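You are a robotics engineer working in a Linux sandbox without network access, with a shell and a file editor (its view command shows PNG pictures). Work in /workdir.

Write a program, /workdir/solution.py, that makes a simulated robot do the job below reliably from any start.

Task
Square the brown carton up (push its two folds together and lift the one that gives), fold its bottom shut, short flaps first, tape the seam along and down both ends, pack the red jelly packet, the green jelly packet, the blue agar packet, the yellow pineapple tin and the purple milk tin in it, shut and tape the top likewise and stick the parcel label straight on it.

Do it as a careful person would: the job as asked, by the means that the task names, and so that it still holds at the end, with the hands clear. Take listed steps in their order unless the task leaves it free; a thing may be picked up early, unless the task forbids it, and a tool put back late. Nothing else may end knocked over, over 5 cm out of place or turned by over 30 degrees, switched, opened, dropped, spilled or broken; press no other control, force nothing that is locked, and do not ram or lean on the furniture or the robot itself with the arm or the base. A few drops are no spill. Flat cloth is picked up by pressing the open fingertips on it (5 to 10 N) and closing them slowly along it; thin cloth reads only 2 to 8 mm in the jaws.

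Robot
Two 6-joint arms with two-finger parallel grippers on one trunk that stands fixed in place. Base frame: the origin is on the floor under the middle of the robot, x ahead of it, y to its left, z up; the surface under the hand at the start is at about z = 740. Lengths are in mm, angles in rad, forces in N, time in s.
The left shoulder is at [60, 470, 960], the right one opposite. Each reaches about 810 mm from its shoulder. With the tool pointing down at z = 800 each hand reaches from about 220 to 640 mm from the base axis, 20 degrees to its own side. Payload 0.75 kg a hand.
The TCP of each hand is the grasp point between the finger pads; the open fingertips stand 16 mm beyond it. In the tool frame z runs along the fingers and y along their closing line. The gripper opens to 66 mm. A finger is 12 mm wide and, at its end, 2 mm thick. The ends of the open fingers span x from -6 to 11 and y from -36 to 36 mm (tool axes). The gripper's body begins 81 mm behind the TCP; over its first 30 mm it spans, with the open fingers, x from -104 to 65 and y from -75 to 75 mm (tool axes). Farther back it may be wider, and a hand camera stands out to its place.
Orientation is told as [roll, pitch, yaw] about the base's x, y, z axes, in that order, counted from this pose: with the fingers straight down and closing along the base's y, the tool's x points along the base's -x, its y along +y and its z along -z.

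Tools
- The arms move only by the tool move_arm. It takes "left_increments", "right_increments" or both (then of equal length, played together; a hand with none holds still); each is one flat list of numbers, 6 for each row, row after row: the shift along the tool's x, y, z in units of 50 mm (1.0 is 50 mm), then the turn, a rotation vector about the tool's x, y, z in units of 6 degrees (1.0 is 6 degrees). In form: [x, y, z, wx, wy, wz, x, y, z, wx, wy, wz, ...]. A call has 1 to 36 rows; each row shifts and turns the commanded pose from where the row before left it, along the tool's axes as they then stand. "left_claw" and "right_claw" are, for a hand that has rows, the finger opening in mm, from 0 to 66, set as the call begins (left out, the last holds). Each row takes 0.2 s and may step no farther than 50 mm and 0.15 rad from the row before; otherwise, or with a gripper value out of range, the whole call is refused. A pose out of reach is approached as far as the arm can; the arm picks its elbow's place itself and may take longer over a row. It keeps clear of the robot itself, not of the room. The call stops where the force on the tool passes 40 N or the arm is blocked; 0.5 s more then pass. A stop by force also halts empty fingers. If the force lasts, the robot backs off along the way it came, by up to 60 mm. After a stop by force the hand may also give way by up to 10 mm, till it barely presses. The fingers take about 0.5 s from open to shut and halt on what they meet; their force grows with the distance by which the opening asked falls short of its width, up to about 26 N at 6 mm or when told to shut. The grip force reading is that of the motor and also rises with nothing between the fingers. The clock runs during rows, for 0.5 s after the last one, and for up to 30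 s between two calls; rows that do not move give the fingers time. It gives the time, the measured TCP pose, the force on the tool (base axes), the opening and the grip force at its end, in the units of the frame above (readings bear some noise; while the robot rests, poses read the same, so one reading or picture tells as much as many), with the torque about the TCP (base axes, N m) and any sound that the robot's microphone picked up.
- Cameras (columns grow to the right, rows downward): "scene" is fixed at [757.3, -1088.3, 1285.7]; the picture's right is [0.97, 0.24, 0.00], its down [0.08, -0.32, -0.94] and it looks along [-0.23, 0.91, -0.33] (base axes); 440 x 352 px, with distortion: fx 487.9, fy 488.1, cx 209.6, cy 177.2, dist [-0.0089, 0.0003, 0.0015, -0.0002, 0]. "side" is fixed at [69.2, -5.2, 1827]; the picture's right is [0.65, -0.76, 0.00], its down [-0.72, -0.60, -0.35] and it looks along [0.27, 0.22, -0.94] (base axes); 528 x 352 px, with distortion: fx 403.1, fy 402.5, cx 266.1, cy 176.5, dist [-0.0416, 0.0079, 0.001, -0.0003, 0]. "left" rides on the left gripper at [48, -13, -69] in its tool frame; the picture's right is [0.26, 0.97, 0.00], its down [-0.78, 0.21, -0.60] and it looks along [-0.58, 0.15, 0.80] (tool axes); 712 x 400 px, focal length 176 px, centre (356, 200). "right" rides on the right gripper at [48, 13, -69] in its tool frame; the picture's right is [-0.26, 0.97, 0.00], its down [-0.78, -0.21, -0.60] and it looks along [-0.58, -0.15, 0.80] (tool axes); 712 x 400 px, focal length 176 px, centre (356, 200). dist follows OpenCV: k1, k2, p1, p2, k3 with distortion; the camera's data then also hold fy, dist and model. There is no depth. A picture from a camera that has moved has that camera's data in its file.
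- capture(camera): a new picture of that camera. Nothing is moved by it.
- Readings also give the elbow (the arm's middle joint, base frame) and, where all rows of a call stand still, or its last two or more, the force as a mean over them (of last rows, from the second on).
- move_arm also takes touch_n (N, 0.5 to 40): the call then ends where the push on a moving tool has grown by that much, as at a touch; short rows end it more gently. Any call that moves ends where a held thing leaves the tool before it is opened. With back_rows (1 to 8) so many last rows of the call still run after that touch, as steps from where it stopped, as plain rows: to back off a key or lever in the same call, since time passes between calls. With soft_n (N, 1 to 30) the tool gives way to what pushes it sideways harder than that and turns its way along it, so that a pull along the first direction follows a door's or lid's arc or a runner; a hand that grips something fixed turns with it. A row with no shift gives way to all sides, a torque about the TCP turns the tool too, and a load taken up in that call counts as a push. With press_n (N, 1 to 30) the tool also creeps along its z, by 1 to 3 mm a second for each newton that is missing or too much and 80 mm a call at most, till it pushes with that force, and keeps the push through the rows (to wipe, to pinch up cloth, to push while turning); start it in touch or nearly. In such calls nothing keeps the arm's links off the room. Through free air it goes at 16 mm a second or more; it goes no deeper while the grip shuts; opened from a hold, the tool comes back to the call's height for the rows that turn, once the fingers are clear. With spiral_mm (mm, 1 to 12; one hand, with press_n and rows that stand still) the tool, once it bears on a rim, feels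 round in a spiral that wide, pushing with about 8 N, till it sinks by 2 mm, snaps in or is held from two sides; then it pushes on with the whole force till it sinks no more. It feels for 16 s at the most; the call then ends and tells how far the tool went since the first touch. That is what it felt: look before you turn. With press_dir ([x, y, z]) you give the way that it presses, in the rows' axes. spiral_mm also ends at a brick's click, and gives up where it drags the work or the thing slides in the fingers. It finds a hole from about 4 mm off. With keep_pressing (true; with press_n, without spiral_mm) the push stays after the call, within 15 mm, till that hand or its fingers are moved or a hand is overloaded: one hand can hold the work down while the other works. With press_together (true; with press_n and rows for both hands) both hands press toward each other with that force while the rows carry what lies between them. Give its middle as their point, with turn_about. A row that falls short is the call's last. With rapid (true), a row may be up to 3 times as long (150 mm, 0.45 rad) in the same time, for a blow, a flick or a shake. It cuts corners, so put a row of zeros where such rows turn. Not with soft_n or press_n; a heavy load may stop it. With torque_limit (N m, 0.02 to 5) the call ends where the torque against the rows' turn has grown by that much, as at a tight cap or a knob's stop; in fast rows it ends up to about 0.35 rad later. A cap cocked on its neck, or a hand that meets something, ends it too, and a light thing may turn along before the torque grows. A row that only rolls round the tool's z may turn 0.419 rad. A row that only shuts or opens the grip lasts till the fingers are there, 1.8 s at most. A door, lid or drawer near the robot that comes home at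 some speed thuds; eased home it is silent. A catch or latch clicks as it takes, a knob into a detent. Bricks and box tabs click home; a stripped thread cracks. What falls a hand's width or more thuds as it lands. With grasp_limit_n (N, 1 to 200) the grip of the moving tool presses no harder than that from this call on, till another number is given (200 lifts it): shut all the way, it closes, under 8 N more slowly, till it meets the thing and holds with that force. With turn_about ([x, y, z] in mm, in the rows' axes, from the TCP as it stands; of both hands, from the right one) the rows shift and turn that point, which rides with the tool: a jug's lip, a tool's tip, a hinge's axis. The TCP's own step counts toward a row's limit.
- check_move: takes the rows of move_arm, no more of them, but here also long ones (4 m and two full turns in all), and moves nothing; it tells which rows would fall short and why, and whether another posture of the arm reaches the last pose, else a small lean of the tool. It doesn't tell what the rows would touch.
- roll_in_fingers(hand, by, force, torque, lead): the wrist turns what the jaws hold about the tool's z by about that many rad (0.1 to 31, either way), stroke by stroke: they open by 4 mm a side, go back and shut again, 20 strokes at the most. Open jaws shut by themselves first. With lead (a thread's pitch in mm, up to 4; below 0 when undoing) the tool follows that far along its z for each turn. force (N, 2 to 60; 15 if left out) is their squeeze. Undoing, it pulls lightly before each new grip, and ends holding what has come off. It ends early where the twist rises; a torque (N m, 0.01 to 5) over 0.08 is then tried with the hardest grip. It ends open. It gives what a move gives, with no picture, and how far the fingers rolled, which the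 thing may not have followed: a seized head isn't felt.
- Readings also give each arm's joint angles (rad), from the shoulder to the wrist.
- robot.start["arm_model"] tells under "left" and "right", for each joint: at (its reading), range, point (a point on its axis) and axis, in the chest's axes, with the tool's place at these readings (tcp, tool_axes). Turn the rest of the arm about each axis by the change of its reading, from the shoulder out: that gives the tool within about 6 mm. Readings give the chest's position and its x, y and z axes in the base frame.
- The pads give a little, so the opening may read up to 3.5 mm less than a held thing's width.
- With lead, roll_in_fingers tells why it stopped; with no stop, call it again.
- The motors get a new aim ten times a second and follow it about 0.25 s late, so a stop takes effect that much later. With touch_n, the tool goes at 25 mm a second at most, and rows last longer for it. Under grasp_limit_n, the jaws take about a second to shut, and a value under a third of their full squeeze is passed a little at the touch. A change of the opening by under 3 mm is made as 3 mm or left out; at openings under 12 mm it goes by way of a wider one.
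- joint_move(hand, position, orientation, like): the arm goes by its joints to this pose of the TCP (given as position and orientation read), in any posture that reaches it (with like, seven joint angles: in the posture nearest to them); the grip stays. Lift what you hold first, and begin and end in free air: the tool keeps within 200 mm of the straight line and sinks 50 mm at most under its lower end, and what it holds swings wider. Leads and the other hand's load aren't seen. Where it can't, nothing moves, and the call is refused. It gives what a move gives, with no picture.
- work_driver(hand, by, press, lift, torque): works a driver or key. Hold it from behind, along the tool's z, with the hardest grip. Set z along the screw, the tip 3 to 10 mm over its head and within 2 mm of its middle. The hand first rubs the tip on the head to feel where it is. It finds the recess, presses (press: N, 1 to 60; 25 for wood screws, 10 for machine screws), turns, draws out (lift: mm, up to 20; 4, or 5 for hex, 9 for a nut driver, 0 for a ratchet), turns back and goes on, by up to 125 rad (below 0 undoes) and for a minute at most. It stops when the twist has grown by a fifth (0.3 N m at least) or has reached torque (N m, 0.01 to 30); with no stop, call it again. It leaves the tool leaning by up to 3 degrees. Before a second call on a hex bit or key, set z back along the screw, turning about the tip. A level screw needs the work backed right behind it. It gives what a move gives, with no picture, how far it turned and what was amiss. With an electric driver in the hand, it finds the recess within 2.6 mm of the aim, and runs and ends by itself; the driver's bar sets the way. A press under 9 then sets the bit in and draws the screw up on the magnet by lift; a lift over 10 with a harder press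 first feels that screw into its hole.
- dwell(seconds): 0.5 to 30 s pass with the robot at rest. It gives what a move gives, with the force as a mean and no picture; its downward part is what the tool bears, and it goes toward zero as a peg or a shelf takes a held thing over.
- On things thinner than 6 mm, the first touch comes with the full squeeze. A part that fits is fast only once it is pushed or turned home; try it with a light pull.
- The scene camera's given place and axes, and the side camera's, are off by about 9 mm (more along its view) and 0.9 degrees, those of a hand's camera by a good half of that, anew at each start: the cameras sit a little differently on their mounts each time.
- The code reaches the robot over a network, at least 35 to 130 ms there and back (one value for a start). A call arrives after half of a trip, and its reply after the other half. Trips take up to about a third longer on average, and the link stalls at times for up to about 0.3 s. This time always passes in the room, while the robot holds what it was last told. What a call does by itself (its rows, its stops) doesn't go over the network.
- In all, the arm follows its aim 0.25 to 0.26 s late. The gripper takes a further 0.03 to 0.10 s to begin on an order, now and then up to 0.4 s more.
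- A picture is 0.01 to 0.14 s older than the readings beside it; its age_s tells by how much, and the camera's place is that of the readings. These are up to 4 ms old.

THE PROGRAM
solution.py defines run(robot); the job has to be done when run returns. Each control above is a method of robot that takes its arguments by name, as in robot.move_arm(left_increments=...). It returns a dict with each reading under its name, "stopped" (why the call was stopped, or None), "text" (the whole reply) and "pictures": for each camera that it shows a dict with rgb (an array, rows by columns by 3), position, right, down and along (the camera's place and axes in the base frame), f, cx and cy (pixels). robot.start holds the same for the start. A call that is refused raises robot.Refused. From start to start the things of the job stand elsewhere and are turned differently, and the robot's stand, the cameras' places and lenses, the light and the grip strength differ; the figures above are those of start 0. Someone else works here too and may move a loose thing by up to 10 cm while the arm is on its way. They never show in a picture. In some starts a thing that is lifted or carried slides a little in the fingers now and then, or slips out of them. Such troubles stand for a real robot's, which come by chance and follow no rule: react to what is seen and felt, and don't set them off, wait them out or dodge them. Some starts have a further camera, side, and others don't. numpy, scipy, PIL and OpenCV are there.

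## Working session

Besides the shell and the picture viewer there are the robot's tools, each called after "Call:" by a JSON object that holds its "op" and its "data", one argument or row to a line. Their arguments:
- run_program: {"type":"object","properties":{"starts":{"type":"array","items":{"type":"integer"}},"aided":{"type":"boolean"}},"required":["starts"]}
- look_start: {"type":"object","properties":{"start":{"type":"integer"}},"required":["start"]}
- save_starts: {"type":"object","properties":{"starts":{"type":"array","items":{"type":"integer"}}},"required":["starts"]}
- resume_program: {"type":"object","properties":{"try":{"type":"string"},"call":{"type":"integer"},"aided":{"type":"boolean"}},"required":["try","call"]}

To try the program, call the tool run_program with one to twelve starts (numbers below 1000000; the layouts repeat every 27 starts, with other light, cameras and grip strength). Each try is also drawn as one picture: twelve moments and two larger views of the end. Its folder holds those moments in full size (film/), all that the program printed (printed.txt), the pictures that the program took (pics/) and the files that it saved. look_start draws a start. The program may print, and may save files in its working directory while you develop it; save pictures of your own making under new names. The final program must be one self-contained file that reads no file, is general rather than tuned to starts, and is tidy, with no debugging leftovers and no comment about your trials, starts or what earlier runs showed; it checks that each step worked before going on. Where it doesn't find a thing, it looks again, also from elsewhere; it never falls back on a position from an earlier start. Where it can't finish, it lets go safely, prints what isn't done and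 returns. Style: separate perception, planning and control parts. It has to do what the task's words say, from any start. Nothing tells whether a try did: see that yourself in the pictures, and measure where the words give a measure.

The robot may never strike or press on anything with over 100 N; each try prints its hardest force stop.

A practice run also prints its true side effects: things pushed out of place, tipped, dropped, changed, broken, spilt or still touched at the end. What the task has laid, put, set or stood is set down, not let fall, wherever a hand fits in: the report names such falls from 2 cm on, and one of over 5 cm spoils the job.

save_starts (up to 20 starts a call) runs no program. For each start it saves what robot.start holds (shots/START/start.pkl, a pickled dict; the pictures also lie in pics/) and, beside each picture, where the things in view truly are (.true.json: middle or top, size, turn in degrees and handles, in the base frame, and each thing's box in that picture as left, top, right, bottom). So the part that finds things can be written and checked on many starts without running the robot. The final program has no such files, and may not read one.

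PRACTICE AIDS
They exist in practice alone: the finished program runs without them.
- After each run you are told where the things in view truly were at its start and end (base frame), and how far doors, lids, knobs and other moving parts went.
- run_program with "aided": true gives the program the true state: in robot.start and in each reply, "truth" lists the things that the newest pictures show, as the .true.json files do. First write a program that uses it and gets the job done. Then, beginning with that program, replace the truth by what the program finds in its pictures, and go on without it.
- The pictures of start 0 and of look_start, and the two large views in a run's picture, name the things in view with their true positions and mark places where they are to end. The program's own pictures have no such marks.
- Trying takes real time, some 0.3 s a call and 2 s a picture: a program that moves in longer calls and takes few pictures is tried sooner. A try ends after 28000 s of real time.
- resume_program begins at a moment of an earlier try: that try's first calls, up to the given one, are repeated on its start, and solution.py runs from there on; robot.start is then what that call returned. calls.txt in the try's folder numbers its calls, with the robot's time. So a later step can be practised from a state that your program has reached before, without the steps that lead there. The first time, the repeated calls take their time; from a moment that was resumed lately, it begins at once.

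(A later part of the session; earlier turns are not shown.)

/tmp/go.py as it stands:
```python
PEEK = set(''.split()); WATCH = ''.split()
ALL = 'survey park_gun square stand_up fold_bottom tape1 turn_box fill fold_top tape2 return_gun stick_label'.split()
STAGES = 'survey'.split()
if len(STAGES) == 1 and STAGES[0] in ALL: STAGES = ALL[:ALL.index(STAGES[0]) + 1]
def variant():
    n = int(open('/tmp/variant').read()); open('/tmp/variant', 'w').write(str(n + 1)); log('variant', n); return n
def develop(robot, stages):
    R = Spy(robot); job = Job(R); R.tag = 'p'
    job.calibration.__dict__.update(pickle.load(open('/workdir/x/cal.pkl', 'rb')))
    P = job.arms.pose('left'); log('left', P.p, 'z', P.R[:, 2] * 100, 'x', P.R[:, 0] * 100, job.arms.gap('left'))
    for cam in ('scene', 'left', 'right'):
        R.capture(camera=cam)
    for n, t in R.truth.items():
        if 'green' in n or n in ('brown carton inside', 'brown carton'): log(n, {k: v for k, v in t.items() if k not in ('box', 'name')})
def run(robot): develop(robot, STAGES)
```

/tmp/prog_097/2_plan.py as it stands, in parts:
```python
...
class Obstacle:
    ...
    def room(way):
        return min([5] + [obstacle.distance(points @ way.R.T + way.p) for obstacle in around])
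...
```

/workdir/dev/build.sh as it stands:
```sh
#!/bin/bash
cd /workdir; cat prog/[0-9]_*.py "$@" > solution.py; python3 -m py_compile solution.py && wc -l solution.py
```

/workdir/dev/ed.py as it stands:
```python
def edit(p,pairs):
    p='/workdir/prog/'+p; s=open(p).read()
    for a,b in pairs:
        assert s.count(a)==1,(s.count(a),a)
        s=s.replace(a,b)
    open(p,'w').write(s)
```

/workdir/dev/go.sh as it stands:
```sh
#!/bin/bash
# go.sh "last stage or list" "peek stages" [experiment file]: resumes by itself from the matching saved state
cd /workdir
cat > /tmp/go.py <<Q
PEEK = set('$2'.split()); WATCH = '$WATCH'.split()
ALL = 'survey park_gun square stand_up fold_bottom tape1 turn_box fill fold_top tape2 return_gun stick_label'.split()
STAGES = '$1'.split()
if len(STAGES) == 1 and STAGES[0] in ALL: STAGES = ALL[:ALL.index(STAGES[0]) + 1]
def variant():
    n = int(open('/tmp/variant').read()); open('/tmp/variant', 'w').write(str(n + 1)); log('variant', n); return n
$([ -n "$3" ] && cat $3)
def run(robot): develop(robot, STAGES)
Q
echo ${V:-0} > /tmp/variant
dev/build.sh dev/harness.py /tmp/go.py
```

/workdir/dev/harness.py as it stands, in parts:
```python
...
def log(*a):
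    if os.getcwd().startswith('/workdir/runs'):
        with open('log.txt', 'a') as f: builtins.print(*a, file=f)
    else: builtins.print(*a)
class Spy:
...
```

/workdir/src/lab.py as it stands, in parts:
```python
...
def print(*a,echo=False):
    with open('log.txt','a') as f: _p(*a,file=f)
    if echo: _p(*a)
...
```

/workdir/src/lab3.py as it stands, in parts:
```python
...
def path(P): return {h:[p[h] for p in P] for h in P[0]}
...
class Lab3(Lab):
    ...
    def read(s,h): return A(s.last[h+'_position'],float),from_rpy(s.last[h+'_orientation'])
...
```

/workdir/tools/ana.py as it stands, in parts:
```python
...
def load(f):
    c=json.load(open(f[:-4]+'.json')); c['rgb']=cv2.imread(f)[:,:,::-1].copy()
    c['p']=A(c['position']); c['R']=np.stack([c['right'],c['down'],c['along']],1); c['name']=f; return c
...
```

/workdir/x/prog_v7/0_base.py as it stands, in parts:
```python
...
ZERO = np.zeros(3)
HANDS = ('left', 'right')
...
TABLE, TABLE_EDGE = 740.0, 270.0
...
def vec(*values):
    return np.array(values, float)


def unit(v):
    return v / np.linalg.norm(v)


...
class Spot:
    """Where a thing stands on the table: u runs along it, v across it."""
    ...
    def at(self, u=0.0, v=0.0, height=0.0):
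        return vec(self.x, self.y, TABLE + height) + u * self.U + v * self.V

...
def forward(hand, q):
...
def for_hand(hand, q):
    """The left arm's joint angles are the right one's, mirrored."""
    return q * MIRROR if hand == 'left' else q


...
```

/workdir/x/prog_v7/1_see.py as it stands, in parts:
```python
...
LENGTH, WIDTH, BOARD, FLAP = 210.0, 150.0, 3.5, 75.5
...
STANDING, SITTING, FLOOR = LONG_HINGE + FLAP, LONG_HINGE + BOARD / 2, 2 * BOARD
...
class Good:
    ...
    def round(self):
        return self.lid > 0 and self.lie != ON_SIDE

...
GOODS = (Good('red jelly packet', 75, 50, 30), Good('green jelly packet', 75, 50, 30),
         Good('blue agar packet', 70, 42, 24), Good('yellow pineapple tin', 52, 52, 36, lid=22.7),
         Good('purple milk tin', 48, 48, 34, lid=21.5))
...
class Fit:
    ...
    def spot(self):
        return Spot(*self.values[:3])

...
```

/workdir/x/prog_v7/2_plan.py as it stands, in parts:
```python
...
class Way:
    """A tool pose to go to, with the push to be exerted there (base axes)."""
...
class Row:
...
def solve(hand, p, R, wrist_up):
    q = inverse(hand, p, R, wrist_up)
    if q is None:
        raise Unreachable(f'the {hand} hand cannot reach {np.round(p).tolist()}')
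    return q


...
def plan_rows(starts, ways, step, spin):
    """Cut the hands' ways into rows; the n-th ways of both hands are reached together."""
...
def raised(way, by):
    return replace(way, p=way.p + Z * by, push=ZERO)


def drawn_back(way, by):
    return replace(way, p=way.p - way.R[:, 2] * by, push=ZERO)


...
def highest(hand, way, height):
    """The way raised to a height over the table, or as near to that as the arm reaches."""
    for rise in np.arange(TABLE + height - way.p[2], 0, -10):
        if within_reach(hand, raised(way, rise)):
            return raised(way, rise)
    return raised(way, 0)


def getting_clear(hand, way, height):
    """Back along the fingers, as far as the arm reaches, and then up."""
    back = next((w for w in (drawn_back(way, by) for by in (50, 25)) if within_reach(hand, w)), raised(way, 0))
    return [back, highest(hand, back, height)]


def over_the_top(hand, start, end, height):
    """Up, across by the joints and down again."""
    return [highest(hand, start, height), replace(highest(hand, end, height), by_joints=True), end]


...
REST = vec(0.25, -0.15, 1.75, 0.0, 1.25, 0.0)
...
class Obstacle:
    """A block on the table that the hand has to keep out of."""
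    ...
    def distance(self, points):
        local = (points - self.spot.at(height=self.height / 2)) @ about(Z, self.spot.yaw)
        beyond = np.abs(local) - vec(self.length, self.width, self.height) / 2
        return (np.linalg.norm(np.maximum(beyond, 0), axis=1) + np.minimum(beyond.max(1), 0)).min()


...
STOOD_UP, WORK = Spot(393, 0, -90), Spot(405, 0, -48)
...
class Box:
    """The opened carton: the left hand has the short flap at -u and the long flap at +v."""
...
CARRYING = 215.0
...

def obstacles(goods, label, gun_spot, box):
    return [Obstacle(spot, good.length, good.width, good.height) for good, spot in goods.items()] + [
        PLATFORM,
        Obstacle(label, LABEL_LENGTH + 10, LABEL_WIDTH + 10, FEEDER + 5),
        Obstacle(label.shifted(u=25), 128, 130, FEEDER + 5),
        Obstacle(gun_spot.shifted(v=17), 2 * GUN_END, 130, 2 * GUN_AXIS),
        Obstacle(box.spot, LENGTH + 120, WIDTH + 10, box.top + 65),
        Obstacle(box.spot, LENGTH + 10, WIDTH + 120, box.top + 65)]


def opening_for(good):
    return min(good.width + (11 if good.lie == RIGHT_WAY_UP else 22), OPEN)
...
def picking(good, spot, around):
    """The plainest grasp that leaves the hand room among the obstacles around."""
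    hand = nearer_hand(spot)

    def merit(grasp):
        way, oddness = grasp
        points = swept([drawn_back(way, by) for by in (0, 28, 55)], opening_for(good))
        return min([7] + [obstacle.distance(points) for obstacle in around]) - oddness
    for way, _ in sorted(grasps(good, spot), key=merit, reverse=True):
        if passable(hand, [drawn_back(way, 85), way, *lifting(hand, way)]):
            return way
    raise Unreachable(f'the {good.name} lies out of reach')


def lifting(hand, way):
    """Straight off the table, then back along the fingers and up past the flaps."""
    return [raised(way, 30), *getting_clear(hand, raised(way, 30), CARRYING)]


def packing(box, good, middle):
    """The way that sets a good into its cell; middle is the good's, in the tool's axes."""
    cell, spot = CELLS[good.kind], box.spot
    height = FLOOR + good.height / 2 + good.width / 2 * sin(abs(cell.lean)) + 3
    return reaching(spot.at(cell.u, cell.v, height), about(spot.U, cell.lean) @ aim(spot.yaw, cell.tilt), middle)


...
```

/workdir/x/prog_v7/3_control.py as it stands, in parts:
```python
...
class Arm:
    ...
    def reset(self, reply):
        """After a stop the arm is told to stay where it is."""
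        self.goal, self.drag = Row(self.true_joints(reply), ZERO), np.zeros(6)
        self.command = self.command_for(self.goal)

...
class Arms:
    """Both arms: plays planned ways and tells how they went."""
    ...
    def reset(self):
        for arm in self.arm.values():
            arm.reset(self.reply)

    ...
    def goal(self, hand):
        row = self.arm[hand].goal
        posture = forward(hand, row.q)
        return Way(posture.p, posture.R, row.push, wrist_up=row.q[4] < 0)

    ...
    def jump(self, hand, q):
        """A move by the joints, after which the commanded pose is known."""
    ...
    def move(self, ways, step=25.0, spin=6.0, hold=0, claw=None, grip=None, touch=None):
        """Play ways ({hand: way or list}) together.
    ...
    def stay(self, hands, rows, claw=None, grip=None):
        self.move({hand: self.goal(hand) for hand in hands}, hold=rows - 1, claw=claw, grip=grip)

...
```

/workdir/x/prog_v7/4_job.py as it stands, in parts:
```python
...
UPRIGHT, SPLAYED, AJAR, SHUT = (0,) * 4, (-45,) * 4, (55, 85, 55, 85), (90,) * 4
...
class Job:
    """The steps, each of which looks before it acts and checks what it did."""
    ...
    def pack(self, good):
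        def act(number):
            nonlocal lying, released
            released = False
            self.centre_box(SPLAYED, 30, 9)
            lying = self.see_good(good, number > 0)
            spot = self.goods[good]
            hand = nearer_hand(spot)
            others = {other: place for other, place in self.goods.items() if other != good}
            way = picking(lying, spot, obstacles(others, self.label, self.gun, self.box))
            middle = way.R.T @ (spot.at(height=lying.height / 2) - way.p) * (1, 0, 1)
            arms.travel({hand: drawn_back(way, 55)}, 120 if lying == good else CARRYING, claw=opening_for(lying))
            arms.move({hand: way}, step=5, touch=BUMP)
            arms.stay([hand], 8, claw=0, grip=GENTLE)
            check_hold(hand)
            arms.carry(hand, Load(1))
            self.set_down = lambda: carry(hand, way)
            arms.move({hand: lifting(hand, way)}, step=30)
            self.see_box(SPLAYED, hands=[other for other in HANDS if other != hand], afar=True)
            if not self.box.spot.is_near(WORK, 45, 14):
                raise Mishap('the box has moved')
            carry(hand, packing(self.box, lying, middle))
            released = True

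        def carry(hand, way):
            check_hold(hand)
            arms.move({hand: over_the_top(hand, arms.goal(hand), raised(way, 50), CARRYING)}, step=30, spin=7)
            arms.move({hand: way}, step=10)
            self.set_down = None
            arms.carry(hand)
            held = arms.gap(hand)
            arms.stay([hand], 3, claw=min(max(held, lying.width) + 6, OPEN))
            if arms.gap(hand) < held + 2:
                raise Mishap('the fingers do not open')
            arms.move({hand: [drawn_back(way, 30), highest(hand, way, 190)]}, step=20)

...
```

Call:
{"op": "resume_program", "data": {
  "try": "174_start1063",
  "call": 261,
  "aided": true
}}

```text
start 1063: the program ran to its end; ended at 598 s after 3 calls; force stops 0; side effects: pc green is still touched; picture: runs/175_start1063/film.png
truly, at the start (base frame, mm): red jelly packet middle [349.0, 211.0, 755.0], turned -87.0 degrees; brown carton inside top [479.0, -31.0, 818.0], turned -87.0 degrees; green jelly packet middle [462.0, 190.0, 755.0], turned -93.0 degrees; blue agar packet middle [470.0, 316.0, 752.0], turned -99.0 degrees; yellow pineapple tin middle [366.0, 337.0, 758.0], turned -106.0 degrees; purple milk tin middle [429.0, -482.0, 757.0], turned -90.0 degrees; parcel label middle [574.0, 285.0, 815.0], turned -112.0 degrees; brown carton back bottom flap middle [442.0, -183.0, 751.0], turned to 0.0 degrees (shut 90.0, open 0.0); brown carton front bottom flap middle [435.0, -33.0, 742.0], turned to 0.0 degrees (shut 90.0, open 0.0); brown carton left bottom flap middle [437.0, -3.0, 748.0], turned to 0.0 degrees (shut 90.0, open 0.0); brown carton right bottom flap middle [448.0, -213.0, 744.0], turned to -0.0 degrees (shut 90.0, open 0.0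); brown carton back wall middle [526.0, -179.0, 751.0], turned to 178.0 degrees (shut 90.0, open 0.0); brown carton left wall middle [517.0, 1.0, 748.0], turned to 2.0 degrees (shut 90.0, open 0.0); brown carton right wall middle [528.0, -209.0, 744.0], turned to 2.0 degrees (shut 90.0, open 0.0); brown carton back top flap middle [610.0, -175.0, 751.0], turned to 0.0 degrees (shut 90.0, open 0.0); brown carton front top flap middle [602.0, -25.0, 742.0], turned to 0.0 degrees (shut 90.0, open 0.0)
truly, at the end (base frame, mm): brown carton middle [459.0, 70.0, 787.0], turned -48.0 degrees; red jelly packet middle [469.0, -6.0, 767.0], turned -47.0 degrees; brown carton inside top [402.0, 19.0, 748.0], turned -48.0 degrees; green jelly packet middle [500.0, 159.0, 934.0], turned -121.0 degrees; blue agar packet middle [470.0, 316.0, 752.0], turned -99.0 degrees; yellow pineapple tin middle [366.0, 337.0, 758.0], turned -106.0 degrees; purple milk tin middle [430.0, -482.0, 757.0], turned -92.0 degrees; parcel label middle [574.0, 285.0, 815.0], turned -112.0 degrees; brown carton front top flap middle [474.0, 83.0, 866.0], turned to -31.6 degrees (shut 90.0, open 0.0); brown carton left top flap middle [317.0, 113.0, 859.0], turned to -38.5 degrees (shut 90.0, open 0.0); label feeder middle [598.0, 275.0, 777.0], turned -112.0 degrees; brown carton left wall middle [333.0, 96.0, 787.0], turned to 87.4 degrees (shut 90.0, open 0.0); brown carton front bottom flap middle [431.0, 45.0, 742.0], turned to 90.4 degrees (shut 90.0, open 0.0); brown carton right top flap middle [492.0, -80.0, 859.0], turned to -38.7 degrees (shut 90.0, open 0.0); brown carton left bottom flap middle [360.0, 69.0, 749.0], turned to 95.8 degrees (shut 90.0, open 0.0); brown carton back top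 flap middle [330.0, -53.0, 862.0], turned to -40.6 degrees (shut 90.0, open 0.0)
truly, parts that move: brown carton back bottom flap turns from 90 (shut) to 0 (open) degrees: 0 at the start, 0 to 90.5 on the way, 90.2 at the end; brown carton front bottom flap turns from 90 (shut) to 0 (open) degrees: 0 at the start, 0 to 90.6 on the way, 90.4 at the end; brown carton left bottom flap turns from 90 (shut) to 0 (open) degrees: 0 at the start, -1.8 to 172 on the way, 95.8 at the end; brown carton right bottom flap turns from 90 (shut) to 0 (open) degrees: -0 at the start, -2.6 to 172 on the way, 95.5 at the end; brown carton back wall turns from 90 (shut) to 0 (open) degrees: 178 at the start, 45 to 178 on the way, 92.6 at the end; brown carton left wall turns from 90 (shut) to 0 (open) degrees: 2 at the start, 2 to 135 on the way, 87.4 at the end; brown carton right wall turns from 90 (shut) to 0 (open) degrees: 2 at the start, 2 to 135 on the way, 87.4 at the end; brown carton back top flap turns from 90 (shut) to 0 (open) degrees: 0 at the start, -79.5 to 2.5 on the way, -40.6 at the end
```

View /workdir/view/m.png

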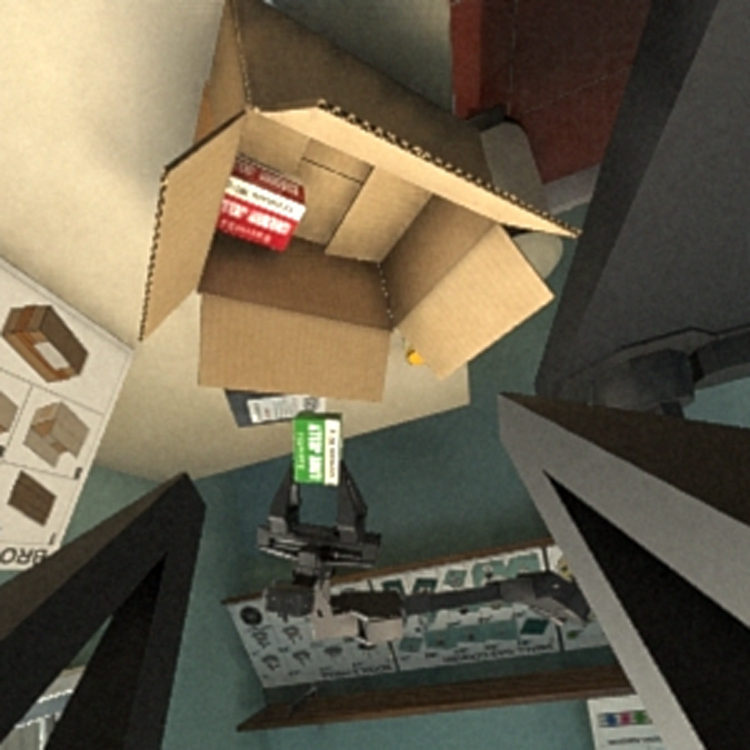

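```bash
cd /workdir && cat runs/175_start1063/log.txt | cut -c1-300; sed -n '/^class Good/,/^def /p' prog/1_see.py | head -50; grep -n "^def \|^class " prog/1_see.py | cut -d: -f2- | tr '\n' ';' | cut -c1-3500
```

```text
left [510.3 172.4 958.5] z [-29.1 -47.1 -83.3] x [-16.4  88.2 -44.2] 53.0
brown carton {'centre': [459.0, 70.0, 787.0], 'size': [210.0, 91.0, 4.0], 'yaw': -48.0, 'tilt': 90, 'foot_top_z': [742.0, 833.0]}
brown carton inside {'top': [402.0, 19.0, 748.0], 'size': [198.0, 138.0], 'yaw': -48.0}
green jelly packet {'centre': [500.0, 159.0, 934.0], 'size': [75.0, 50.0, 30.0], 'yaw': -121.0, 'tilt': 53, 'foot_top_z': [890.0, 978.0]}
class Good:
    """A thing to be packed, with its size as it lies; a tin has the radius of its lid's coloured middle."""
    name: str
    length: float
    width: float
    height: float
    lid: float = 0.0
    lie: int = RIGHT_WAY_UP

    @property
    def kind(self):
        return self.name.split()[0]

    @property
    def round(self):
        return self.lid > 0 and self.lie != ON_SIDE

    @property
    def striped(self):
        return not self.lid and self.lie in (RIGHT_WAY_UP, ON_SIDE)

    @property
    def colour(self):
        return 'metal' if self.lid and self.lie == UPSIDE_DOWN else self.kind

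    def lies(self):
        """The ways in which it can come to rest."""
        return [self, replace(self, lie=UPSIDE_DOWN), replace(self, width=self.height, height=self.width, lie=ON_SIDE),
                replace(self, length=self.height, height=self.length, lie=ON_END)][:3 if self.lid else 4]

    def shapes(self):
        x, y, z = self.length / 2, self.width / 2, self.height
        if self.round:
            return [drum(self.lid if self.lie == RIGHT_WAY_UP else x, (z - 0.5, z))]
        if self.lid:
            return [drum(x, (-0.4 * y, y - 1)).moved(about(X, 90), Z * x)]
        if not self.striped:
            return [block((-x, x), (-y, y), (0, z), 3)]
        return [block((-x, x), (-0.42 * y, y), (z - 0.5, z), 3), block((-x, 0.5 - x), (-y, y), (0, z), 3),
                block((x - 0.5, x), (-y, y), (0, z), 3),
                block((1 - x, x - 1), (1 - y, y - 1), (0, z - 1), coloured=False)]


GOODS = (Good('red jelly packet', 75, 50, 30), Good('green jelly packet', 75, 50, 30),
         Good('blue agar packet', 70, 42, 24), Good('yellow pineapple tin', 52, 52, 36, lid=22.7),
         Good('purple milk tin', 48, 48, 34, lid=21.5))
LABEL_LENGTH, LABEL_WIDTH, FEEDER = 114.0, 76.0, 75.0
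LABEL = [block((-LABEL_LENGTH / 2, LABEL_LENGTH / 2), (-LABEL_WIDTH / 2, LABEL_WIDTH / 2), (-0.2, 0), 4)]


class Calibration:;class View:;def ramp(value, zero, one):;def brownness(a, b, light, most):;def hue(direction, width, weak, strong):;def whiteness(a, b, light):;def measure_tint(views):;class Prism:;def block(xs, ys, zs, spacing=6.0, coloured=True):;def drum(radius, zs, x=0.0, y=0.0, coloured=True):;def standing(shapes, spot, height=0.0):;def depth_of(model, eye, rays):;def carton(spot, middle, shear=90.0, flaps=(0, 0, 0, 0)):;def gun(R, p):;def lying_gun(spot, flipped):;class Lie:;class Hold:;class Good:;class Outline:;def outline_of(view, model):;def find_edges(view, outline, kind, reach):;def pixel_gradient(view, points, direction):;class Fit:;def fit(views, build, start, spread, kind, reaches=(8, 5, 3, 3), calibration=None):;def solve_robustly(systems, gone, scale):;def on_table(x, y):;def plan_of(views, kind, height, near=None):;def footprint(model):;def likely_spots(views, build, kind, height, near=None, yaws=range(-180, 180, 10), avoid=None):;def best_fit(views, build, guesses, spread, kind, reaches=(12, 8, 5, 3, 3), least=0.6):;class Sought:;def sought_gun(flipped):;def sought_good(good):;def sought_label(height=FEEDER, yaws=range(-48, 49, 6)):;def mind_stripe(views, good, spot):;def find_good(views, good, near):;def find_fallen_good(views, good, avoid):;def find_gun(views, near, flipped):;def likeliest_roll(views, lie):;def find_fallen_gun(views):;def coloured_at(views, kind, point, radius):;def find_hold(views, tool):;def calibrate(views, calibration):;def find_lying(views, near, shear):;def find_box(views, guess, middle, looks, kind):;def shows_in_box(views, good, spot):;def has_slid(before, after):;def stands_out(views, here, beside, normal):;def shows_tape(views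, spot, top):;def seam_is_taped(views, spot, top):;def ends_are_taped(views, spot, top):;
```

Call:
{"op": "resume_program", "data": {
  "try": "174_start1063",
  "call": 258,
  "aided": true
}}

```text
start 1063: the program ran to its end; ended at 592 s after 3 calls; force stops 0; side effects: pc green is still touched; picture: runs/176_start1063/film.png
truly, at the start (base frame, mm): red jelly packet middle [349.0, 211.0, 755.0], turned -87.0 degrees; brown carton inside top [479.0, -31.0, 818.0], turned -87.0 degrees; green jelly packet middle [462.0, 190.0, 755.0], turned -93.0 degrees; blue agar packet middle [470.0, 316.0, 752.0], turned -99.0 degrees; yellow pineapple tin middle [366.0, 337.0, 758.0], turned -106.0 degrees; purple milk tin middle [429.0, -482.0, 757.0], turned -90.0 degrees; parcel label middle [574.0, 285.0, 815.0], turned -112.0 degrees; brown carton back bottom flap middle [442.0, -183.0, 751.0], turned to 0.0 degrees (shut 90.0, open 0.0); brown carton front bottom flap middle [435.0, -33.0, 742.0], turned to 0.0 degrees (shut 90.0, open 0.0); brown carton left bottom flap middle [437.0, -3.0, 748.0], turned to 0.0 degrees (shut 90.0, open 0.0); brown carton right bottom flap middle [448.0, -213.0, 744.0], turned to -0.0 degrees (shut 90.0, open 0.0); brown carton back wall middle [526.0, -179.0, 751.0], turned to 178.0 degrees (shut 90.0, open 0.0); brown carton left wall middle [517.0, 1.0, 748.0], turned to 2.0 degrees (shut 90.0, open 0.0); brown carton right wall middle [528.0, -209.0, 744.0], turned to 2.0 degrees (shut 90.0, open 0.0); brown carton back top flap middle [610.0, -175.0, 751.0], turned to 0.0 degrees (shut 90.0, open 0.0); brown carton front top flap middle [602.0, -25.0, 742.0], turned to 0.0 degrees (shut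 90.0, open 0.0)
truly, at the end (base frame, mm): brown carton middle [464.0, 69.0, 787.0], turned -50.0 degrees; red jelly packet middle [472.0, -8.0, 767.0], turned -49.0 degrees; brown carton inside top [406.0, 20.0, 748.0], turned -50.0 degrees; green jelly packet middle [488.0, 129.0, 755.0], turned -88.0 degrees; blue agar packet middle [470.0, 316.0, 752.0], turned -99.0 degrees; yellow pineapple tin middle [366.0, 337.0, 758.0], turned -106.0 degrees; purple milk tin middle [430.0, -482.0, 757.0], turned -92.0 degrees; parcel label middle [574.0, 285.0, 815.0], turned -112.0 degrees; brown carton front top flap middle [482.0, 84.0, 863.0], turned to -37.7 degrees (shut 90.0, open 0.0); brown carton front bottom flap middle [435.0, 44.0, 742.0], turned to 90.4 degrees (shut 90.0, open 0.0); brown carton left bottom flap middle [365.0, 71.0, 749.0], turned to 95.8 degrees (shut 90.0, open 0.0); brown carton left wall middle [339.0, 99.0, 787.0], turned to 87.4 degrees (shut 90.0, open 0.0); label feeder middle [598.0, 275.0, 777.0], turned -112.0 degrees; brown carton back bottom flap middle [380.0, -10.0, 742.0], turned to 90.2 degrees (shut 90.0, open 0.0); brown carton left top flap middle [323.0, 116.0, 859.0], turned to -38.6 degrees (shut 90.0, open 0.0); brown carton right wall middle [476.0, -65.0, 787.0], turned to 87.4 degrees (shut 90.0, open 0.0)
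truly, parts that move: brown carton back bottom flap turns from 90 (shut) to 0 (open) degrees: 0 at the start, 0 to 90.5 on the way, 90.2 at the end; brown carton front bottom flap turns from 90 (shut) to 0 (open) degrees: 0 at the start, 0 to 90.6 on the way, 90.4 at the end; brown carton left bottom flap turns from 90 (shut) to 0 (open) degrees: 0 at the start, -1.8 to 172 on the way, 95.8 at the end; brown carton right bottom flap turns from 90 (shut) to 0 (open) degrees: -0 at the start, -2.6 to 172 on the way, 95.7 at the end; brown carton back wall turns from 90 (shut) to 0 (open) degrees: 178 at the start, 45 to 178 on the way, 92.6 at the end; brown carton left wall turns from 90 (shut) to 0 (open) degrees: 2 at the start, 2 to 135 on the way, 87.4 at the end; brown carton right wall turns from 90 (shut) to 0 (open) degrees: 2 at the start, 2 to 135 on the way, 87.4 at the end; brown carton back top flap turns from 90 (shut) to 0 (open) degrees: 0 at the start, -79.5 to 2.5 on the way, -40.6 at the end
```

```bash
cd /workdir && cat > x/probe3.py <<'E'
def develop(robot, stages):
    R = Spy(robot); job = Job(R); R.tag = 'p'; arms = job.arms
    job.calibration.__dict__.update(pickle.load(open('/workdir/x/cal.pkl', 'rb'))); arms.reset()
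    def pk():
        R.capture(camera='right'); T = R.seen
        log('    ', *[f"{n[:14]}{t.get('centre') or t.get('top')} y{t['yaw']} t{t.get('tilt')}" for n, t in T.items() if 'green' in n or n in ('brown carton inside', 'brown carton')], [round(T[n]['now']) for n in T if 'top flap' in n])
    good = GOODS[1]; spot = Spot(488, 129, -88); box = Box(Spot(402, 19, -48), SITTING)
    way = picking(good, spot, obstacles({GOODS[2]: Spot(470, 316, -99), GOODS[3]: Spot(366, 337, 0)}, Spot(574, 285, -22), Spot(485, -620, 0), Box(Spot(406, 20, -50), SITTING)))
    log(way.p, way.R[:, 2] * 100)
    middle = way.R.T @ (spot.at(height=15) - way.p) * (1, 0, 1); log(middle)
    w = packing(box, good, middle)
    ways = over_the_top('left', arms.goal('left'), raised(w, 50), CARRYING)
    rows = plan_rows({'left': arms.arm['left'].goal}, {'left': ways}, 30, 7)
    pk()
    for r in rows[1::2] + rows[-1:]:
        P = forward('left', r['left'].q); arms.move({'left': Way(P.p, P.R)}, step=30, spin=7); pk()
    arms.move({'left': w}, step=10); pk()
    arms.stay(['left'], 3, claw=59); pk()
    arms.move({'left': drawn_back(w, 30)}, step=20); pk()
    arms.move({'left': highest('left', w, 190)}, step=20); pk()
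E
dev/go.sh survey "" x/probe3.py
```

```text
2741 solution.py
```

Call:
{"op": "resume_program", "data": {
  "try": "174_start1063",
  "call": 261,
  "aided": true
}}

```text
start 1063: the program ran to its end; ended at 614 s after 23 calls; force stops 0; side effects: none; picture: runs/177_start1063/film.png
truly, at the start (base frame, mm): red jelly packet middle [349.0, 211.0, 755.0], turned -87.0 degrees; brown carton inside top [479.0, -31.0, 818.0], turned -87.0 degrees; green jelly packet middle [462.0, 190.0, 755.0], turned -93.0 degrees; blue agar packet middle [470.0, 316.0, 752.0], turned -99.0 degrees; yellow pineapple tin middle [366.0, 337.0, 758.0], turned -106.0 degrees; purple milk tin middle [429.0, -482.0, 757.0], turned -90.0 degrees; parcel label middle [574.0, 285.0, 815.0], turned -112.0 degrees; brown carton back bottom flap middle [442.0, -183.0, 751.0], turned to 0.0 degrees (shut 90.0, open 0.0); brown carton front bottom flap middle [435.0, -33.0, 742.0], turned to 0.0 degrees (shut 90.0, open 0.0); brown carton left bottom flap middle [437.0, -3.0, 748.0], turned to 0.0 degrees (shut 90.0, open 0.0); brown carton right bottom flap middle [448.0, -213.0, 744.0], turned to -0.0 degrees (shut 90.0, open 0.0); brown carton back wall middle [526.0, -179.0, 751.0], turned to 178.0 degrees (shut 90.0, open 0.0); brown carton left wall middle [517.0, 1.0, 748.0], turned to 2.0 degrees (shut 90.0, open 0.0); brown carton right wall middle [528.0, -209.0, 744.0], turned to 2.0 degrees (shut 90.0, open 0.0); brown carton back top flap middle [610.0, -175.0, 751.0], turned to 0.0 degrees (shut 90.0, open 0.0); brown carton front top flap middle [602.0, -25.0, 742.0], turned to 0.0 degrees (shut 90.0, open 0.0)
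truly, at the end (base frame, mm): brown carton middle [349.0, -122.0, 750.0], turned -35.0 degrees; red jelly packet middle [386.0, -181.0, 772.0], turned -38.0 degrees; brown carton inside top [318.0, -166.0, 818.0], turned -35.0 degrees; green jelly packet middle [412.0, -45.0, 786.0], turned -125.0 degrees; blue agar packet middle [470.0, 316.0, 752.0], turned -99.0 degrees; yellow pineapple tin middle [366.0, 337.0, 758.0], turned -106.0 degrees; purple milk tin middle [430.0, -482.0, 757.0], turned -92.0 degrees; parcel label middle [574.0, 285.0, 815.0], turned -112.0 degrees; brown carton back top flap middle [377.0, -93.0, 939.0], turned to -39.6 degrees (shut 90.0, open 0.0); brown carton back wall middle [338.0, -150.0, 901.0], turned to 92.6 degrees (shut 90.0, open 0.0); brown carton right top flap middle [491.0, -153.0, 838.0], turned to -38.4 degrees (shut 90.0, open 0.0); brown carton left top flap middle [276.0, -4.0, 840.0], turned to -38.3 degrees (shut 90.0, open 0.0); brown carton back bottom flap middle [316.0, -181.0, 855.0], turned to 90.2 degrees (shut 90.0, open 0.0); brown carton right wall middle [431.0, -197.0, 826.0], turned to 87.4 degrees (shut 90.0, open 0.0); brown carton front top flap middle [396.0, -55.0, 750.0], turned to -24.0 degrees (shut 90.0, open 0.0); brown carton left wall middle [255.0, -75.0, 826.0], turned to 87.4 degrees (shut 90.0, open 0.0)
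truly, parts that move: brown carton back bottom flap turns from 90 (shut) to 0 (open) degrees: 0 at the start, 0 to 90.2 on the way, 90.2 at the end; brown carton front bottom flap turns from 90 (shut) to 0 (open) degrees: 0 at the start, 0 to 90.4 on the way, 90.4 at the end; brown carton left bottom flap turns from 90 (shut) to 0 (open) degrees: 0 at the start, 0 to 95.8 on the way, 95.8 at the end; brown carton right bottom flap turns from 90 (shut) to 0 (open) degrees: -0 at the start, -0 to 94.6 on the way, 93.6 at the end; brown carton back wall turns from 90 (shut) to 0 (open) degrees: 178 at the start, 92.6 to 178 on the way, 92.6 at the end; brown carton left wall turns from 90 (shut) to 0 (open) degrees: 2 at the start, 2 to 87.4 on the way, 87.4 at the end; brown carton right wall turns from 90 (shut) to 0 (open) degrees: 2 at the start, 2 to 87.4 on the way, 87.4 at the end; brown carton back top flap turns from 90 (shut) to 0 (open) degrees: 0 at the start, -40.6 to 0 on the way, -39.6 at the end
```

```bash
cd /workdir && cat runs/177_start1063/log.txt | cut -c1-220
```

```text
[487.7 139.  771.1] [-11.5 -62.  -77.6]
[ 1.9  0.  18.6]
     brown carton[459.0, 70.0, 787.0] y-48.0 t90 brown carton i[402.0, 19.0, 748.0] y-48.0 tNone green jelly pa[499.0, 159.0, 934.0] y-121.0 t53 [-32, -38, -39, -41]
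#2 p l [504 141 962] e[-1 -3 8] F[16 -8 0] g53/9  
     brown carton[459.0, 70.0, 787.0] y-48.0 t90 brown carton i[402.0, 19.0, 748.0] y-48.0 tNone green jelly pa[494.0, 128.0, 937.0] y-116.0 t55 [-32, -38, -39]
#4 p l [488 88 958] e[-1 -1 9] F[9 -6 -1] g52/9  
     brown carton[438.0, 42.0, 787.0] y-45.0 t90 brown carton i[383.0, -13.0, 748.0] y-45.0 tNone green jelly pa[476.0, 80.0, 932.0] y-135.0 t77 [-33, -39, -38, -41]
#6 p l [466 34 959] e[0 -2 11] F[12 -9 0] g51/9  
     brown carton[414.0, -9.0, 787.0] y-44.0 t90 brown carton i[361.0, -65.0, 748.0] y-44.0 tNone green jelly pa[454.0, 26.0, 933.0] y-134.0 t82 [-34, -39, -38, -40]
#8 p l [434 -18 960] e[-3 -3 9] F[10 -11 0] g51/8  
     brown carton[383.0, -60.0, 787.0] y-40.0 t90 brown carton i[333.0, -119.0, 748.0] y-40.0 tNone green jelly pa[422.0, -27.0, 934.0] y-128.0 t83 [-34, -39, -38, -40]
#10 p l [425 -40 938] e[6 0 12] F[2 0 6] g50/9  
     brown carton[361.0, -94.0, 787.0] y-39.0 t90 brown carton i[312.0, -154.0, 748.0] y-39.0 tNone green jelly pa[413.0, -47.0, 913.0] y-131.0 t88 [-57, -39, -38, -40]
#12 p l [426 -40 882] e[8 0 14] F[2 -1 4] g50/8  
     brown carton[351.0, -110.0, 787.0] y-39.0 t81 brown carton i[299.0, -173.0, 759.0] y-39.0 tNone green jelly pa[415.0, -48.0, 857.0] y-130.0 t87 [-92, -39, -38]
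#14 p l [429 -38 852] e[10 2 13] F[2 0 2] g50/8  
     brown carton[343.0, -126.0, 773.0] y-35.0 t45 brown carton i[296.0, -193.0, 800.0] y-35.0 tNone green jelly pa[414.0, -47.0, 825.0] y-130.0 t87 [-63, -40, -38, -38]
#16 p l [422 -48 812] e[4 -8 23] F[-1 1 11] g50/9  
     brown carton[348.0, -123.0, 746.0] y-35.0 t6 brown carton i[322.0, -161.0, 819.0] y-35.0 tNone green jelly pa[411.0, -55.0, 789.0] y-134.0 t88 [-13, -38, -40, -38]
#18 p l [423 -48 811] e[4 -8 22] F[-1 1 0] g59/0  
     brown carton[349.0, -122.0, 749.0] y-35.0 t10 brown carton i[319.0, -165.0, 818.0] y-35.0 tNone green jelly pa[409.0, -56.0, 788.0] y-125.0 t88 [-22, -38, -40, -38]
#20 p l [420 -26 826] e[5 -2 11] F[ 8 -10 -4] g59/0  
     brown carton[349.0, -122.0, 750.0] y-35.0 t11 brown carton i[318.0, -166.0, 818.0] y-35.0 tNone green jelly pa[412.0, -46.0, 787.0] y-125.0 t86 [-24, -40, -38, -38]
#22 p l [421 -42 942] e[2 -2 12] F[1 -1 -4] g59/0  
     brown carton[349.0, -122.0, 750.0] y-35.0 t11 brown carton i[318.0, -166.0, 818.0] y-35.0 tNone green jelly pa[412.0, -45.0, 786.0] y-125.0 t85 [-40, -38, -38, -24]
```

```bash
cd /workdir && cat > /tmp/t2.py <<'E'
exec(open('/workdir/dev/lib.py').read())
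print(SITTING,STANDING,FLAP,LENGTH,WIDTH,Box(WORK,SITTING).top)
for d in ((0,0),(20,-20),(-20,20),(30,-30)):
  box=Box(Spot(405+d[0],d[1],-48),SITTING)
  for g in GOODS:
    hand='right' if g.kind=='purple' else 'left'
    w=packing(box,g,vec(0,0,g.height/2))
    print(g.kind,round(highest(hand,raised(w,50),300).p[2]-TABLE),end=' | ')
  print()
E
dev/build.sh; python3 /tmp/t2.py; sed -n '/^def has_slid/,/^def stands/p' prog/1_see.py; sed -n '/^def find_box/,/^def has_slid/p' prog/1_see.py;  sed -n '/^def coloured_at/,/^def calibrate/p' prog/1_see.py
```

```text
2607 solution.py
47.25 121.0 75.5 210.0 150.0 94.5
red 250 | green 260 | blue 300 | yellow 300 | purple 230 | 
red 140 | green 170 | blue 290 | yellow 300 | purple 240 | 
red 300 | green 300 | blue 300 | yellow 300 | purple 210 | 
red 96 | green 96 | blue 270 | yellow 270 | purple 240 | 
def has_slid(before, after):
    """Whether what shows between the fingers of a resting hand has moved from one picture to the next."""
    patch, around = before.rgb[90:175, 270:440], after.rgb[72:193, 252:458]
    return cv2.matchTemplate(around, patch, cv2.TM_CCOEFF_NORMED).max() < 0.6


def stands_out(views, here, beside, normal):
def find_box(views, guess, middle, looks, kind):
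    """The opened carton near a guess: values are its spot, its shear and its upper flaps' angles.

    looks are the ways in which those flaps may stand.
    """
    def build(v):
        return carton(Spot(*v[:3]), middle, v[3], v[4:])

    def search(spots, least):
        return best_fit(views, build, [(*astuple(spot), 90, *flaps) for spot in spots for flaps in looks],
                        (20, 20, 10, 8, *[12] * 4), kind, (24, 16, 10, 6, 4, 3), least)
    around = [guess.shifted(50 * cos(a), 50 * sin(a), 15 * cos(3 * a)) for a in range(0, 360, 60)]
    return search([guess], 0.76) or search([guess.shifted(yaw=a) for a in (0, -20, 20)] + around, 0.66)


# ---- Telling whether a step has worked -------------------------------------------------

def shows_in_box(views, good, spot):
    """Whether a solid patch of the good's colour lies within the box's walls."""
    cells = np.array([[spot.at(u, v, FLOOR + good.height) for u in range(-100, 101, 4)] for v in range(-70, 71, 4)])
    patches = (((value > 0.7) & shown).astype(np.uint8) for value, shown in
               (view.colour_at(good.kind, cells) for view in views))
    return any(cv2.morphologyEx(patch, cv2.MORPH_OPEN, np.ones((3, 3), np.uint8)).sum() > 28 for patch in patches)


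def has_slid(before, after):
def coloured_at(views, kind, point, radius):
    """What share of a level ring round a point has the colour."""
    ring = np.array([point + radius * vec(cos(a), sin(a), 0) for a in range(0, 360, 20)])
    values = np.concatenate([value[shown] for value, shown in (view.colour_at(kind, ring) for view in views)])
    return (values > 0.5).mean() if len(values) else 0.0


def find_hold(views, tool):
    found = best_fit(views, lambda v: Hold(*v).model(tool), [astuple(USUAL_HOLD)], (8, 10, 10), 'gun',
                     (20, 12, 8, 5, 3, 3), 0.5)
    return found and Hold(*found.values)


def calibrate(views, calibration):
```

```bash
cd /workdir && cat > /tmp/e1.py <<'E'
import sys; sys.path.insert(0,'/workdir/dev')
from ed import edit
edit('2_plan.py',[
('''def obstacles(goods, label, gun_spot, box):
    return [Obstacle(spot, good.length, good.width, good.height) for good, spot in goods.items()] + [
''','''def flap_room(box):
    return [Obstacle(box.spot, LENGTH + 120, WIDTH + 10, box.top + 65),
            Obstacle(box.spot, LENGTH + 10, WIDTH + 120, box.top + 65)]


def obstacles(goods, label, gun_spot, box):
    return [Obstacle(spot, good.length, good.width, good.height) for good, spot in goods.items()] + [
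'''),
('''        Obstacle(box.spot, LENGTH + 120, WIDTH + 10, box.top + 65),
        Obstacle(box.spot, LENGTH + 10, WIDTH + 120, box.top + 65)]


def opening''','''        *flap_room(box)]


def opening'''),
('''*lifting(hand, way)]):''','''*lifting(hand, good, way, way)]):'''),
('''def lifting(hand, way):
    """Straight off the table, then back along the fingers and up past the flaps."""
    return [raised(way, 30), *getting_clear(hand, raised(way, 30), CARRYING)]
''','''def from_under_flaps(box, good, spot, way):
    """The grasp, shifted away from the box as far as it takes to get the good out from under its flaps."""
    rim = np.array([spot.at(u * good.length / 2, v * good.width / 2, good.height)
                    for u, v in product((-1, 0, 1), repeat=2)])
    shifts = [by * unit(spot.at() - box.spot.at()) for by in range(0, 61, 5)]
    shift = next((s for s in shifts if all(room.distance(rim + s) > 0 for room in flap_room(box))), shifts[-1])
    return replace(way, p=way.p + shift)


def over_flaps(good):
    """A height at which a good clears the flaps even if it has swung to hang by its end."""
    return 170 + max(good.length, good.height)


def lifting(hand, good, way, free):
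    """Straight off the table and over to the free place, then back along the fingers and up past the flaps."""
    return [raised(way, 30), raised(free, 40), *getting_clear(hand, raised(free, 40), over_flaps(good))]


def bringing(hand, good, start, end):
    """Over the flaps and down to just above end; a hand at the end of its reach comes in along its fingers."""
    above, height = raised(end, 50), over_flaps(good)
    back = max((drawn_back(above, by) for by in (0, 25, 50, 75)),
               key=lambda way: min(TABLE + height - 15, highest(hand, way, height).p[2]))
    return [*over_the_top(hand, start, back, height), above]
'''),
])
edit('4_job.py',[
('''            self.set_down = lambda: carry(hand, way)
            arms.move({hand: lifting(hand, way)}, step=30)
''','''            free = from_under_flaps(self.box, lying, spot, way)
            self.set_down = partial(carry, hand, free)
            arms.move({hand: lifting(hand, lying, way, free)}, step=30)
'''),
('''over_the_top(hand, arms.goal(hand), raised(way, 50), CARRYING)}, step=30''','''bringing(hand, lying, arms.goal(hand), way)}, step=30'''),
])
E
python3 /tmp/e1.py; awk 'length>120' prog/*.py; dev/build.sh; cat > /tmp/t2.py <<'E'
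exec(open('/workdir/dev/lib.py').read())
for d in ((0,0),(20,-20),(-20,20),(30,-30),(-30,-30),(30,30)):
  box=Box(Spot(405+d[0],d[1],-48),SITTING)
  for g in GOODS:
    hand='right' if g.kind=='purple' else 'left'
    w=packing(box,g,vec(0,0,g.height/2)); st=highest(hand,picking(g,Spot(400,300 if hand=='left' else -400,-90),[]),245)
    b=bringing(hand,g,st,w)
    try: plan_rows({hand:Row(solve(hand,st.p,st.R,False),ZERO)},{hand:b+[w]},30,7); ok=''
    except Unreachable: ok='!!'
    print(g.kind,round(b[1].p[2]-TABLE),round(np.linalg.norm(b[2].p-b[3].p)),ok,end=' | ')
  print()
box=Box(Spot(406,20,-50),SITTING)
for g,sp in ((GOODS[1],Spot(488,129,-88)),(GOODS[1],Spot(462,190,-93)),(GOODS[0],Spot(306,181,-79)),(GOODS[4],Spot(423,-285,0)),(GOODS[0],Spot(349,211,-87))):
    w=picking(g,sp,[]); print(np.round(from_under_flaps(box,g,sp,w).p-w.p))
E
python3 /tmp/t2.py;  python3 dev/dry.py "park_gun square stand_up fold_bottom tape1 turn_box fill fold_top tape2 return_gun stick_label" 2>&1 | grep -i "fill\|calls\|unreach\|error"
```

```text
2634 solution.py
red 245 0  | green 245 0  | blue 240 0  | yellow 222 0  | purple 218 0  | 
red 245 75  | green 245 50  | blue 240 0  | yellow 222 0  | purple 218 0  | 
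red 245 0  | green 245 0  | blue 240 0  | yellow 222 0  | purple 208 0  | 
red 215 75  | green 245 75  | blue 240 0  | yellow 222 0  | purple 218 0  | 
red 245 25  | green 245 0  | blue 240 0  | yellow 222 0  | purple 218 0  | 
red 245 0  | green 245 0  | blue 240 0  | yellow 222 0  | purple 172 75  | 
[30. 40.  0.]
[11. 33.  0.]
[-13.  21.   0.]
[0. 0. 0.]
[-4. 14.  0.]
('fill', 'hands') 4 layout 0 line [552, 557, 39, 563, 634]
('fill', 'l reach') 8 layout 17 line [608, 603, 39, 630, 636]
('fill', 'l feeder') 0 layout 9 line [593, 39, 630, 636]
('fill', 'l platform') 10 layout 4 line [593, 39, 630, 636]
('fill', 'r reach') 12 layout 2 line [608, 603, 39, 630, 636]
calls 318 rows 2632
```

```bash
cd /workdir && cat > x/probe3.py <<'E'
def develop(robot, stages):
    R = Spy(robot); job = Job(R); R.tag = 'p'; arms = job.arms
    job.calibration.__dict__.update(pickle.load(open('/workdir/x/cal.pkl', 'rb'))); arms.reset()
    def pk():
        R.capture(camera='right'); T = R.seen
        log('    ', *[f"{n[:14]}{t.get('centre') or t.get('top')} y{t['yaw']} t{t.get('tilt')}" for n, t in T.items() if 'green' in n or n in ('brown carton inside', 'brown carton')], [round(T[n]['now']) for n in T if 'top flap' in n])
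    good = GOODS[1]; spot = Spot(488, 129, -88); box = Box(Spot(402, 19, -48), SITTING)
    job.goods = {good: spot, GOODS[2]: Spot(470, 316, -99), GOODS[3]: Spot(366, 337, 0), GOODS[4]: Spot(430, -482, 0)}
    job.label, job.gun, job.box, job.flaps = Spot(574, 285, -22), Spot(485, -620, 0), box, SPLAYED
    job.gun_place, job.flipped = job.gun, True
    if robot.start['time'] < 590:
        for h in HANDS: arms.jump(h, for_hand(h, REST))
        mv = Arms.move
        def m(s, *a, **k):
            mv(s, *a, **k)
            if s.arm['left'].load.weight: R.capture(camera='scene'); T = R.seen; log('    ', *[f"{n[:14]}{t.get('centre') or t.get('top')} y{t['yaw']} t{t.get('tilt')}" for n, t in T.items() if 'green' in n or n == 'brown carton inside'])
        Arms.move = m
        job.pack(good); pk(); return
    way = picking(good, spot, obstacles({g: s for g, s in job.goods.items() if g != good}, job.label, job.gun, box))
    middle = way.R.T @ (spot.at(height=15) - way.p) * (1, 0, 1)
    w = packing(box, good, middle)
    w = raised(w, -10)
    arms.move({'left': bringing('left', good, arms.goal('left'), w)}, step=30, spin=7); pk()
    arms.move({'left': w}, step=10); pk()
    arms.stay(['left'], 3, claw=59); pk()
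    arms.move({'left': [drawn_back(w, 30), highest('left', w, 190)]}, step=20); pk()
E
dev/go.sh survey "" x/probe3.py
```

```text
2774 solution.py
```

Call:
{"op": "resume_program", "data": {
  "try": "174_start1063",
  "call": 261,
  "aided": true
}}

```text
start 1063: the program ran to its end; ended at 609 s after 8 calls; force stops 0; side effects: none; picture: runs/178_start1063/film.png
truly, at the start (base frame, mm): red jelly packet middle [349.0, 211.0, 755.0], turned -87.0 degrees; brown carton inside top [479.0, -31.0, 818.0], turned -87.0 degrees; green jelly packet middle [462.0, 190.0, 755.0], turned -93.0 degrees; blue agar packet middle [470.0, 316.0, 752.0], turned -99.0 degrees; yellow pineapple tin middle [366.0, 337.0, 758.0], turned -106.0 degrees; purple milk tin middle [429.0, -482.0, 757.0], turned -90.0 degrees; parcel label middle [574.0, 285.0, 815.0], turned -112.0 degrees; brown carton back bottom flap middle [442.0, -183.0, 751.0], turned to 0.0 degrees (shut 90.0, open 0.0); brown carton front bottom flap middle [435.0, -33.0, 742.0], turned to 0.0 degrees (shut 90.0, open 0.0); brown carton left bottom flap middle [437.0, -3.0, 748.0], turned to 0.0 degrees (shut 90.0, open 0.0); brown carton right bottom flap middle [448.0, -213.0, 744.0], turned to -0.0 degrees (shut 90.0, open 0.0); brown carton back wall middle [526.0, -179.0, 751.0], turned to 178.0 degrees (shut 90.0, open 0.0); brown carton left wall middle [517.0, 1.0, 748.0], turned to 2.0 degrees (shut 90.0, open 0.0); brown carton right wall middle [528.0, -209.0, 744.0], turned to 2.0 degrees (shut 90.0, open 0.0); brown carton back top flap middle [610.0, -175.0, 751.0], turned to 0.0 degrees (shut 90.0, open 0.0); brown carton front top flap middle [602.0, -25.0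, 742.0], turned to 0.0 degrees (shut 90.0, open 0.0)
truly, at the end (base frame, mm): brown carton middle [457.0, 67.0, 787.0], turned -48.0 degrees; red jelly packet middle [468.0, -6.0, 762.0], turned -48.0 degrees; brown carton inside top [400.0, 16.0, 748.0], turned -48.0 degrees; green jelly packet middle [414.0, -60.0, 762.0], turned -50.0 degrees; blue agar packet middle [470.0, 316.0, 752.0], turned -99.0 degrees; yellow pineapple tin middle [366.0, 337.0, 758.0], turned -106.0 degrees; purple milk tin middle [430.0, -482.0, 757.0], turned -92.0 degrees; parcel label middle [574.0, 285.0, 815.0], turned -112.0 degrees; brown carton back top flap middle [328.0, -56.0, 862.0], turned to -40.5 degrees (shut 90.0, open 0.0); brown carton right top flap middle [490.0, -83.0, 859.0], turned to -38.7 degrees (shut 90.0, open 0.0); brown carton front top flap middle [472.0, 80.0, 866.0], turned to -31.7 degrees (shut 90.0, open 0.0); brown carton right wall middle [473.0, -66.0, 787.0], turned to 87.4 degrees (shut 90.0, open 0.0); brown carton back wall middle [347.0, -40.0, 787.0], turned to 92.6 degrees (shut 90.0, open 0.0); brown carton right bottom flap middle [447.0, -39.0, 746.0], turned to 90.1 degrees (shut 90.0, open 0.0); brown carton left top flap middle [314.0, 110.0, 859.0], turned to -38.5 degrees (shut 90.0, open 0.0); brown carton back bottom flap middle [375.0, -14.0, 742.0], turned to 90.2 degrees (shut 90.0, open 0.0)
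truly, parts that move: brown carton back bottom flap turns from 90 (shut) to 0 (open) degrees: 0 at the start, 0 to 90.2 on the way, 90.2 at the end; brown carton front bottom flap turns from 90 (shut) to 0 (open) degrees: 0 at the start, 0 to 90.4 on the way, 90.4 at the end; brown carton left bottom flap turns from 90 (shut) to 0 (open) degrees: 0 at the start, 0 to 95.8 on the way, 95.4 at the end; brown carton right bottom flap turns from 90 (shut) to 0 (open) degrees: -0 at the start, -0 to 94.9 on the way, 90.1 at the end; brown carton back wall turns from 90 (shut) to 0 (open) degrees: 178 at the start, 92.6 to 178 on the way, 92.6 at the end; brown carton left wall turns from 90 (shut) to 0 (open) degrees: 2 at the start, 2 to 87.4 on the way, 87.4 at the end; brown carton right wall turns from 90 (shut) to 0 (open) degrees: 2 at the start, 2 to 87.4 on the way, 87.4 at the end; brown carton back top flap turns from 90 (shut) to 0 (open) degrees: 0 at the start, -40.6 to 0 on the way, -40.5 at the end
```

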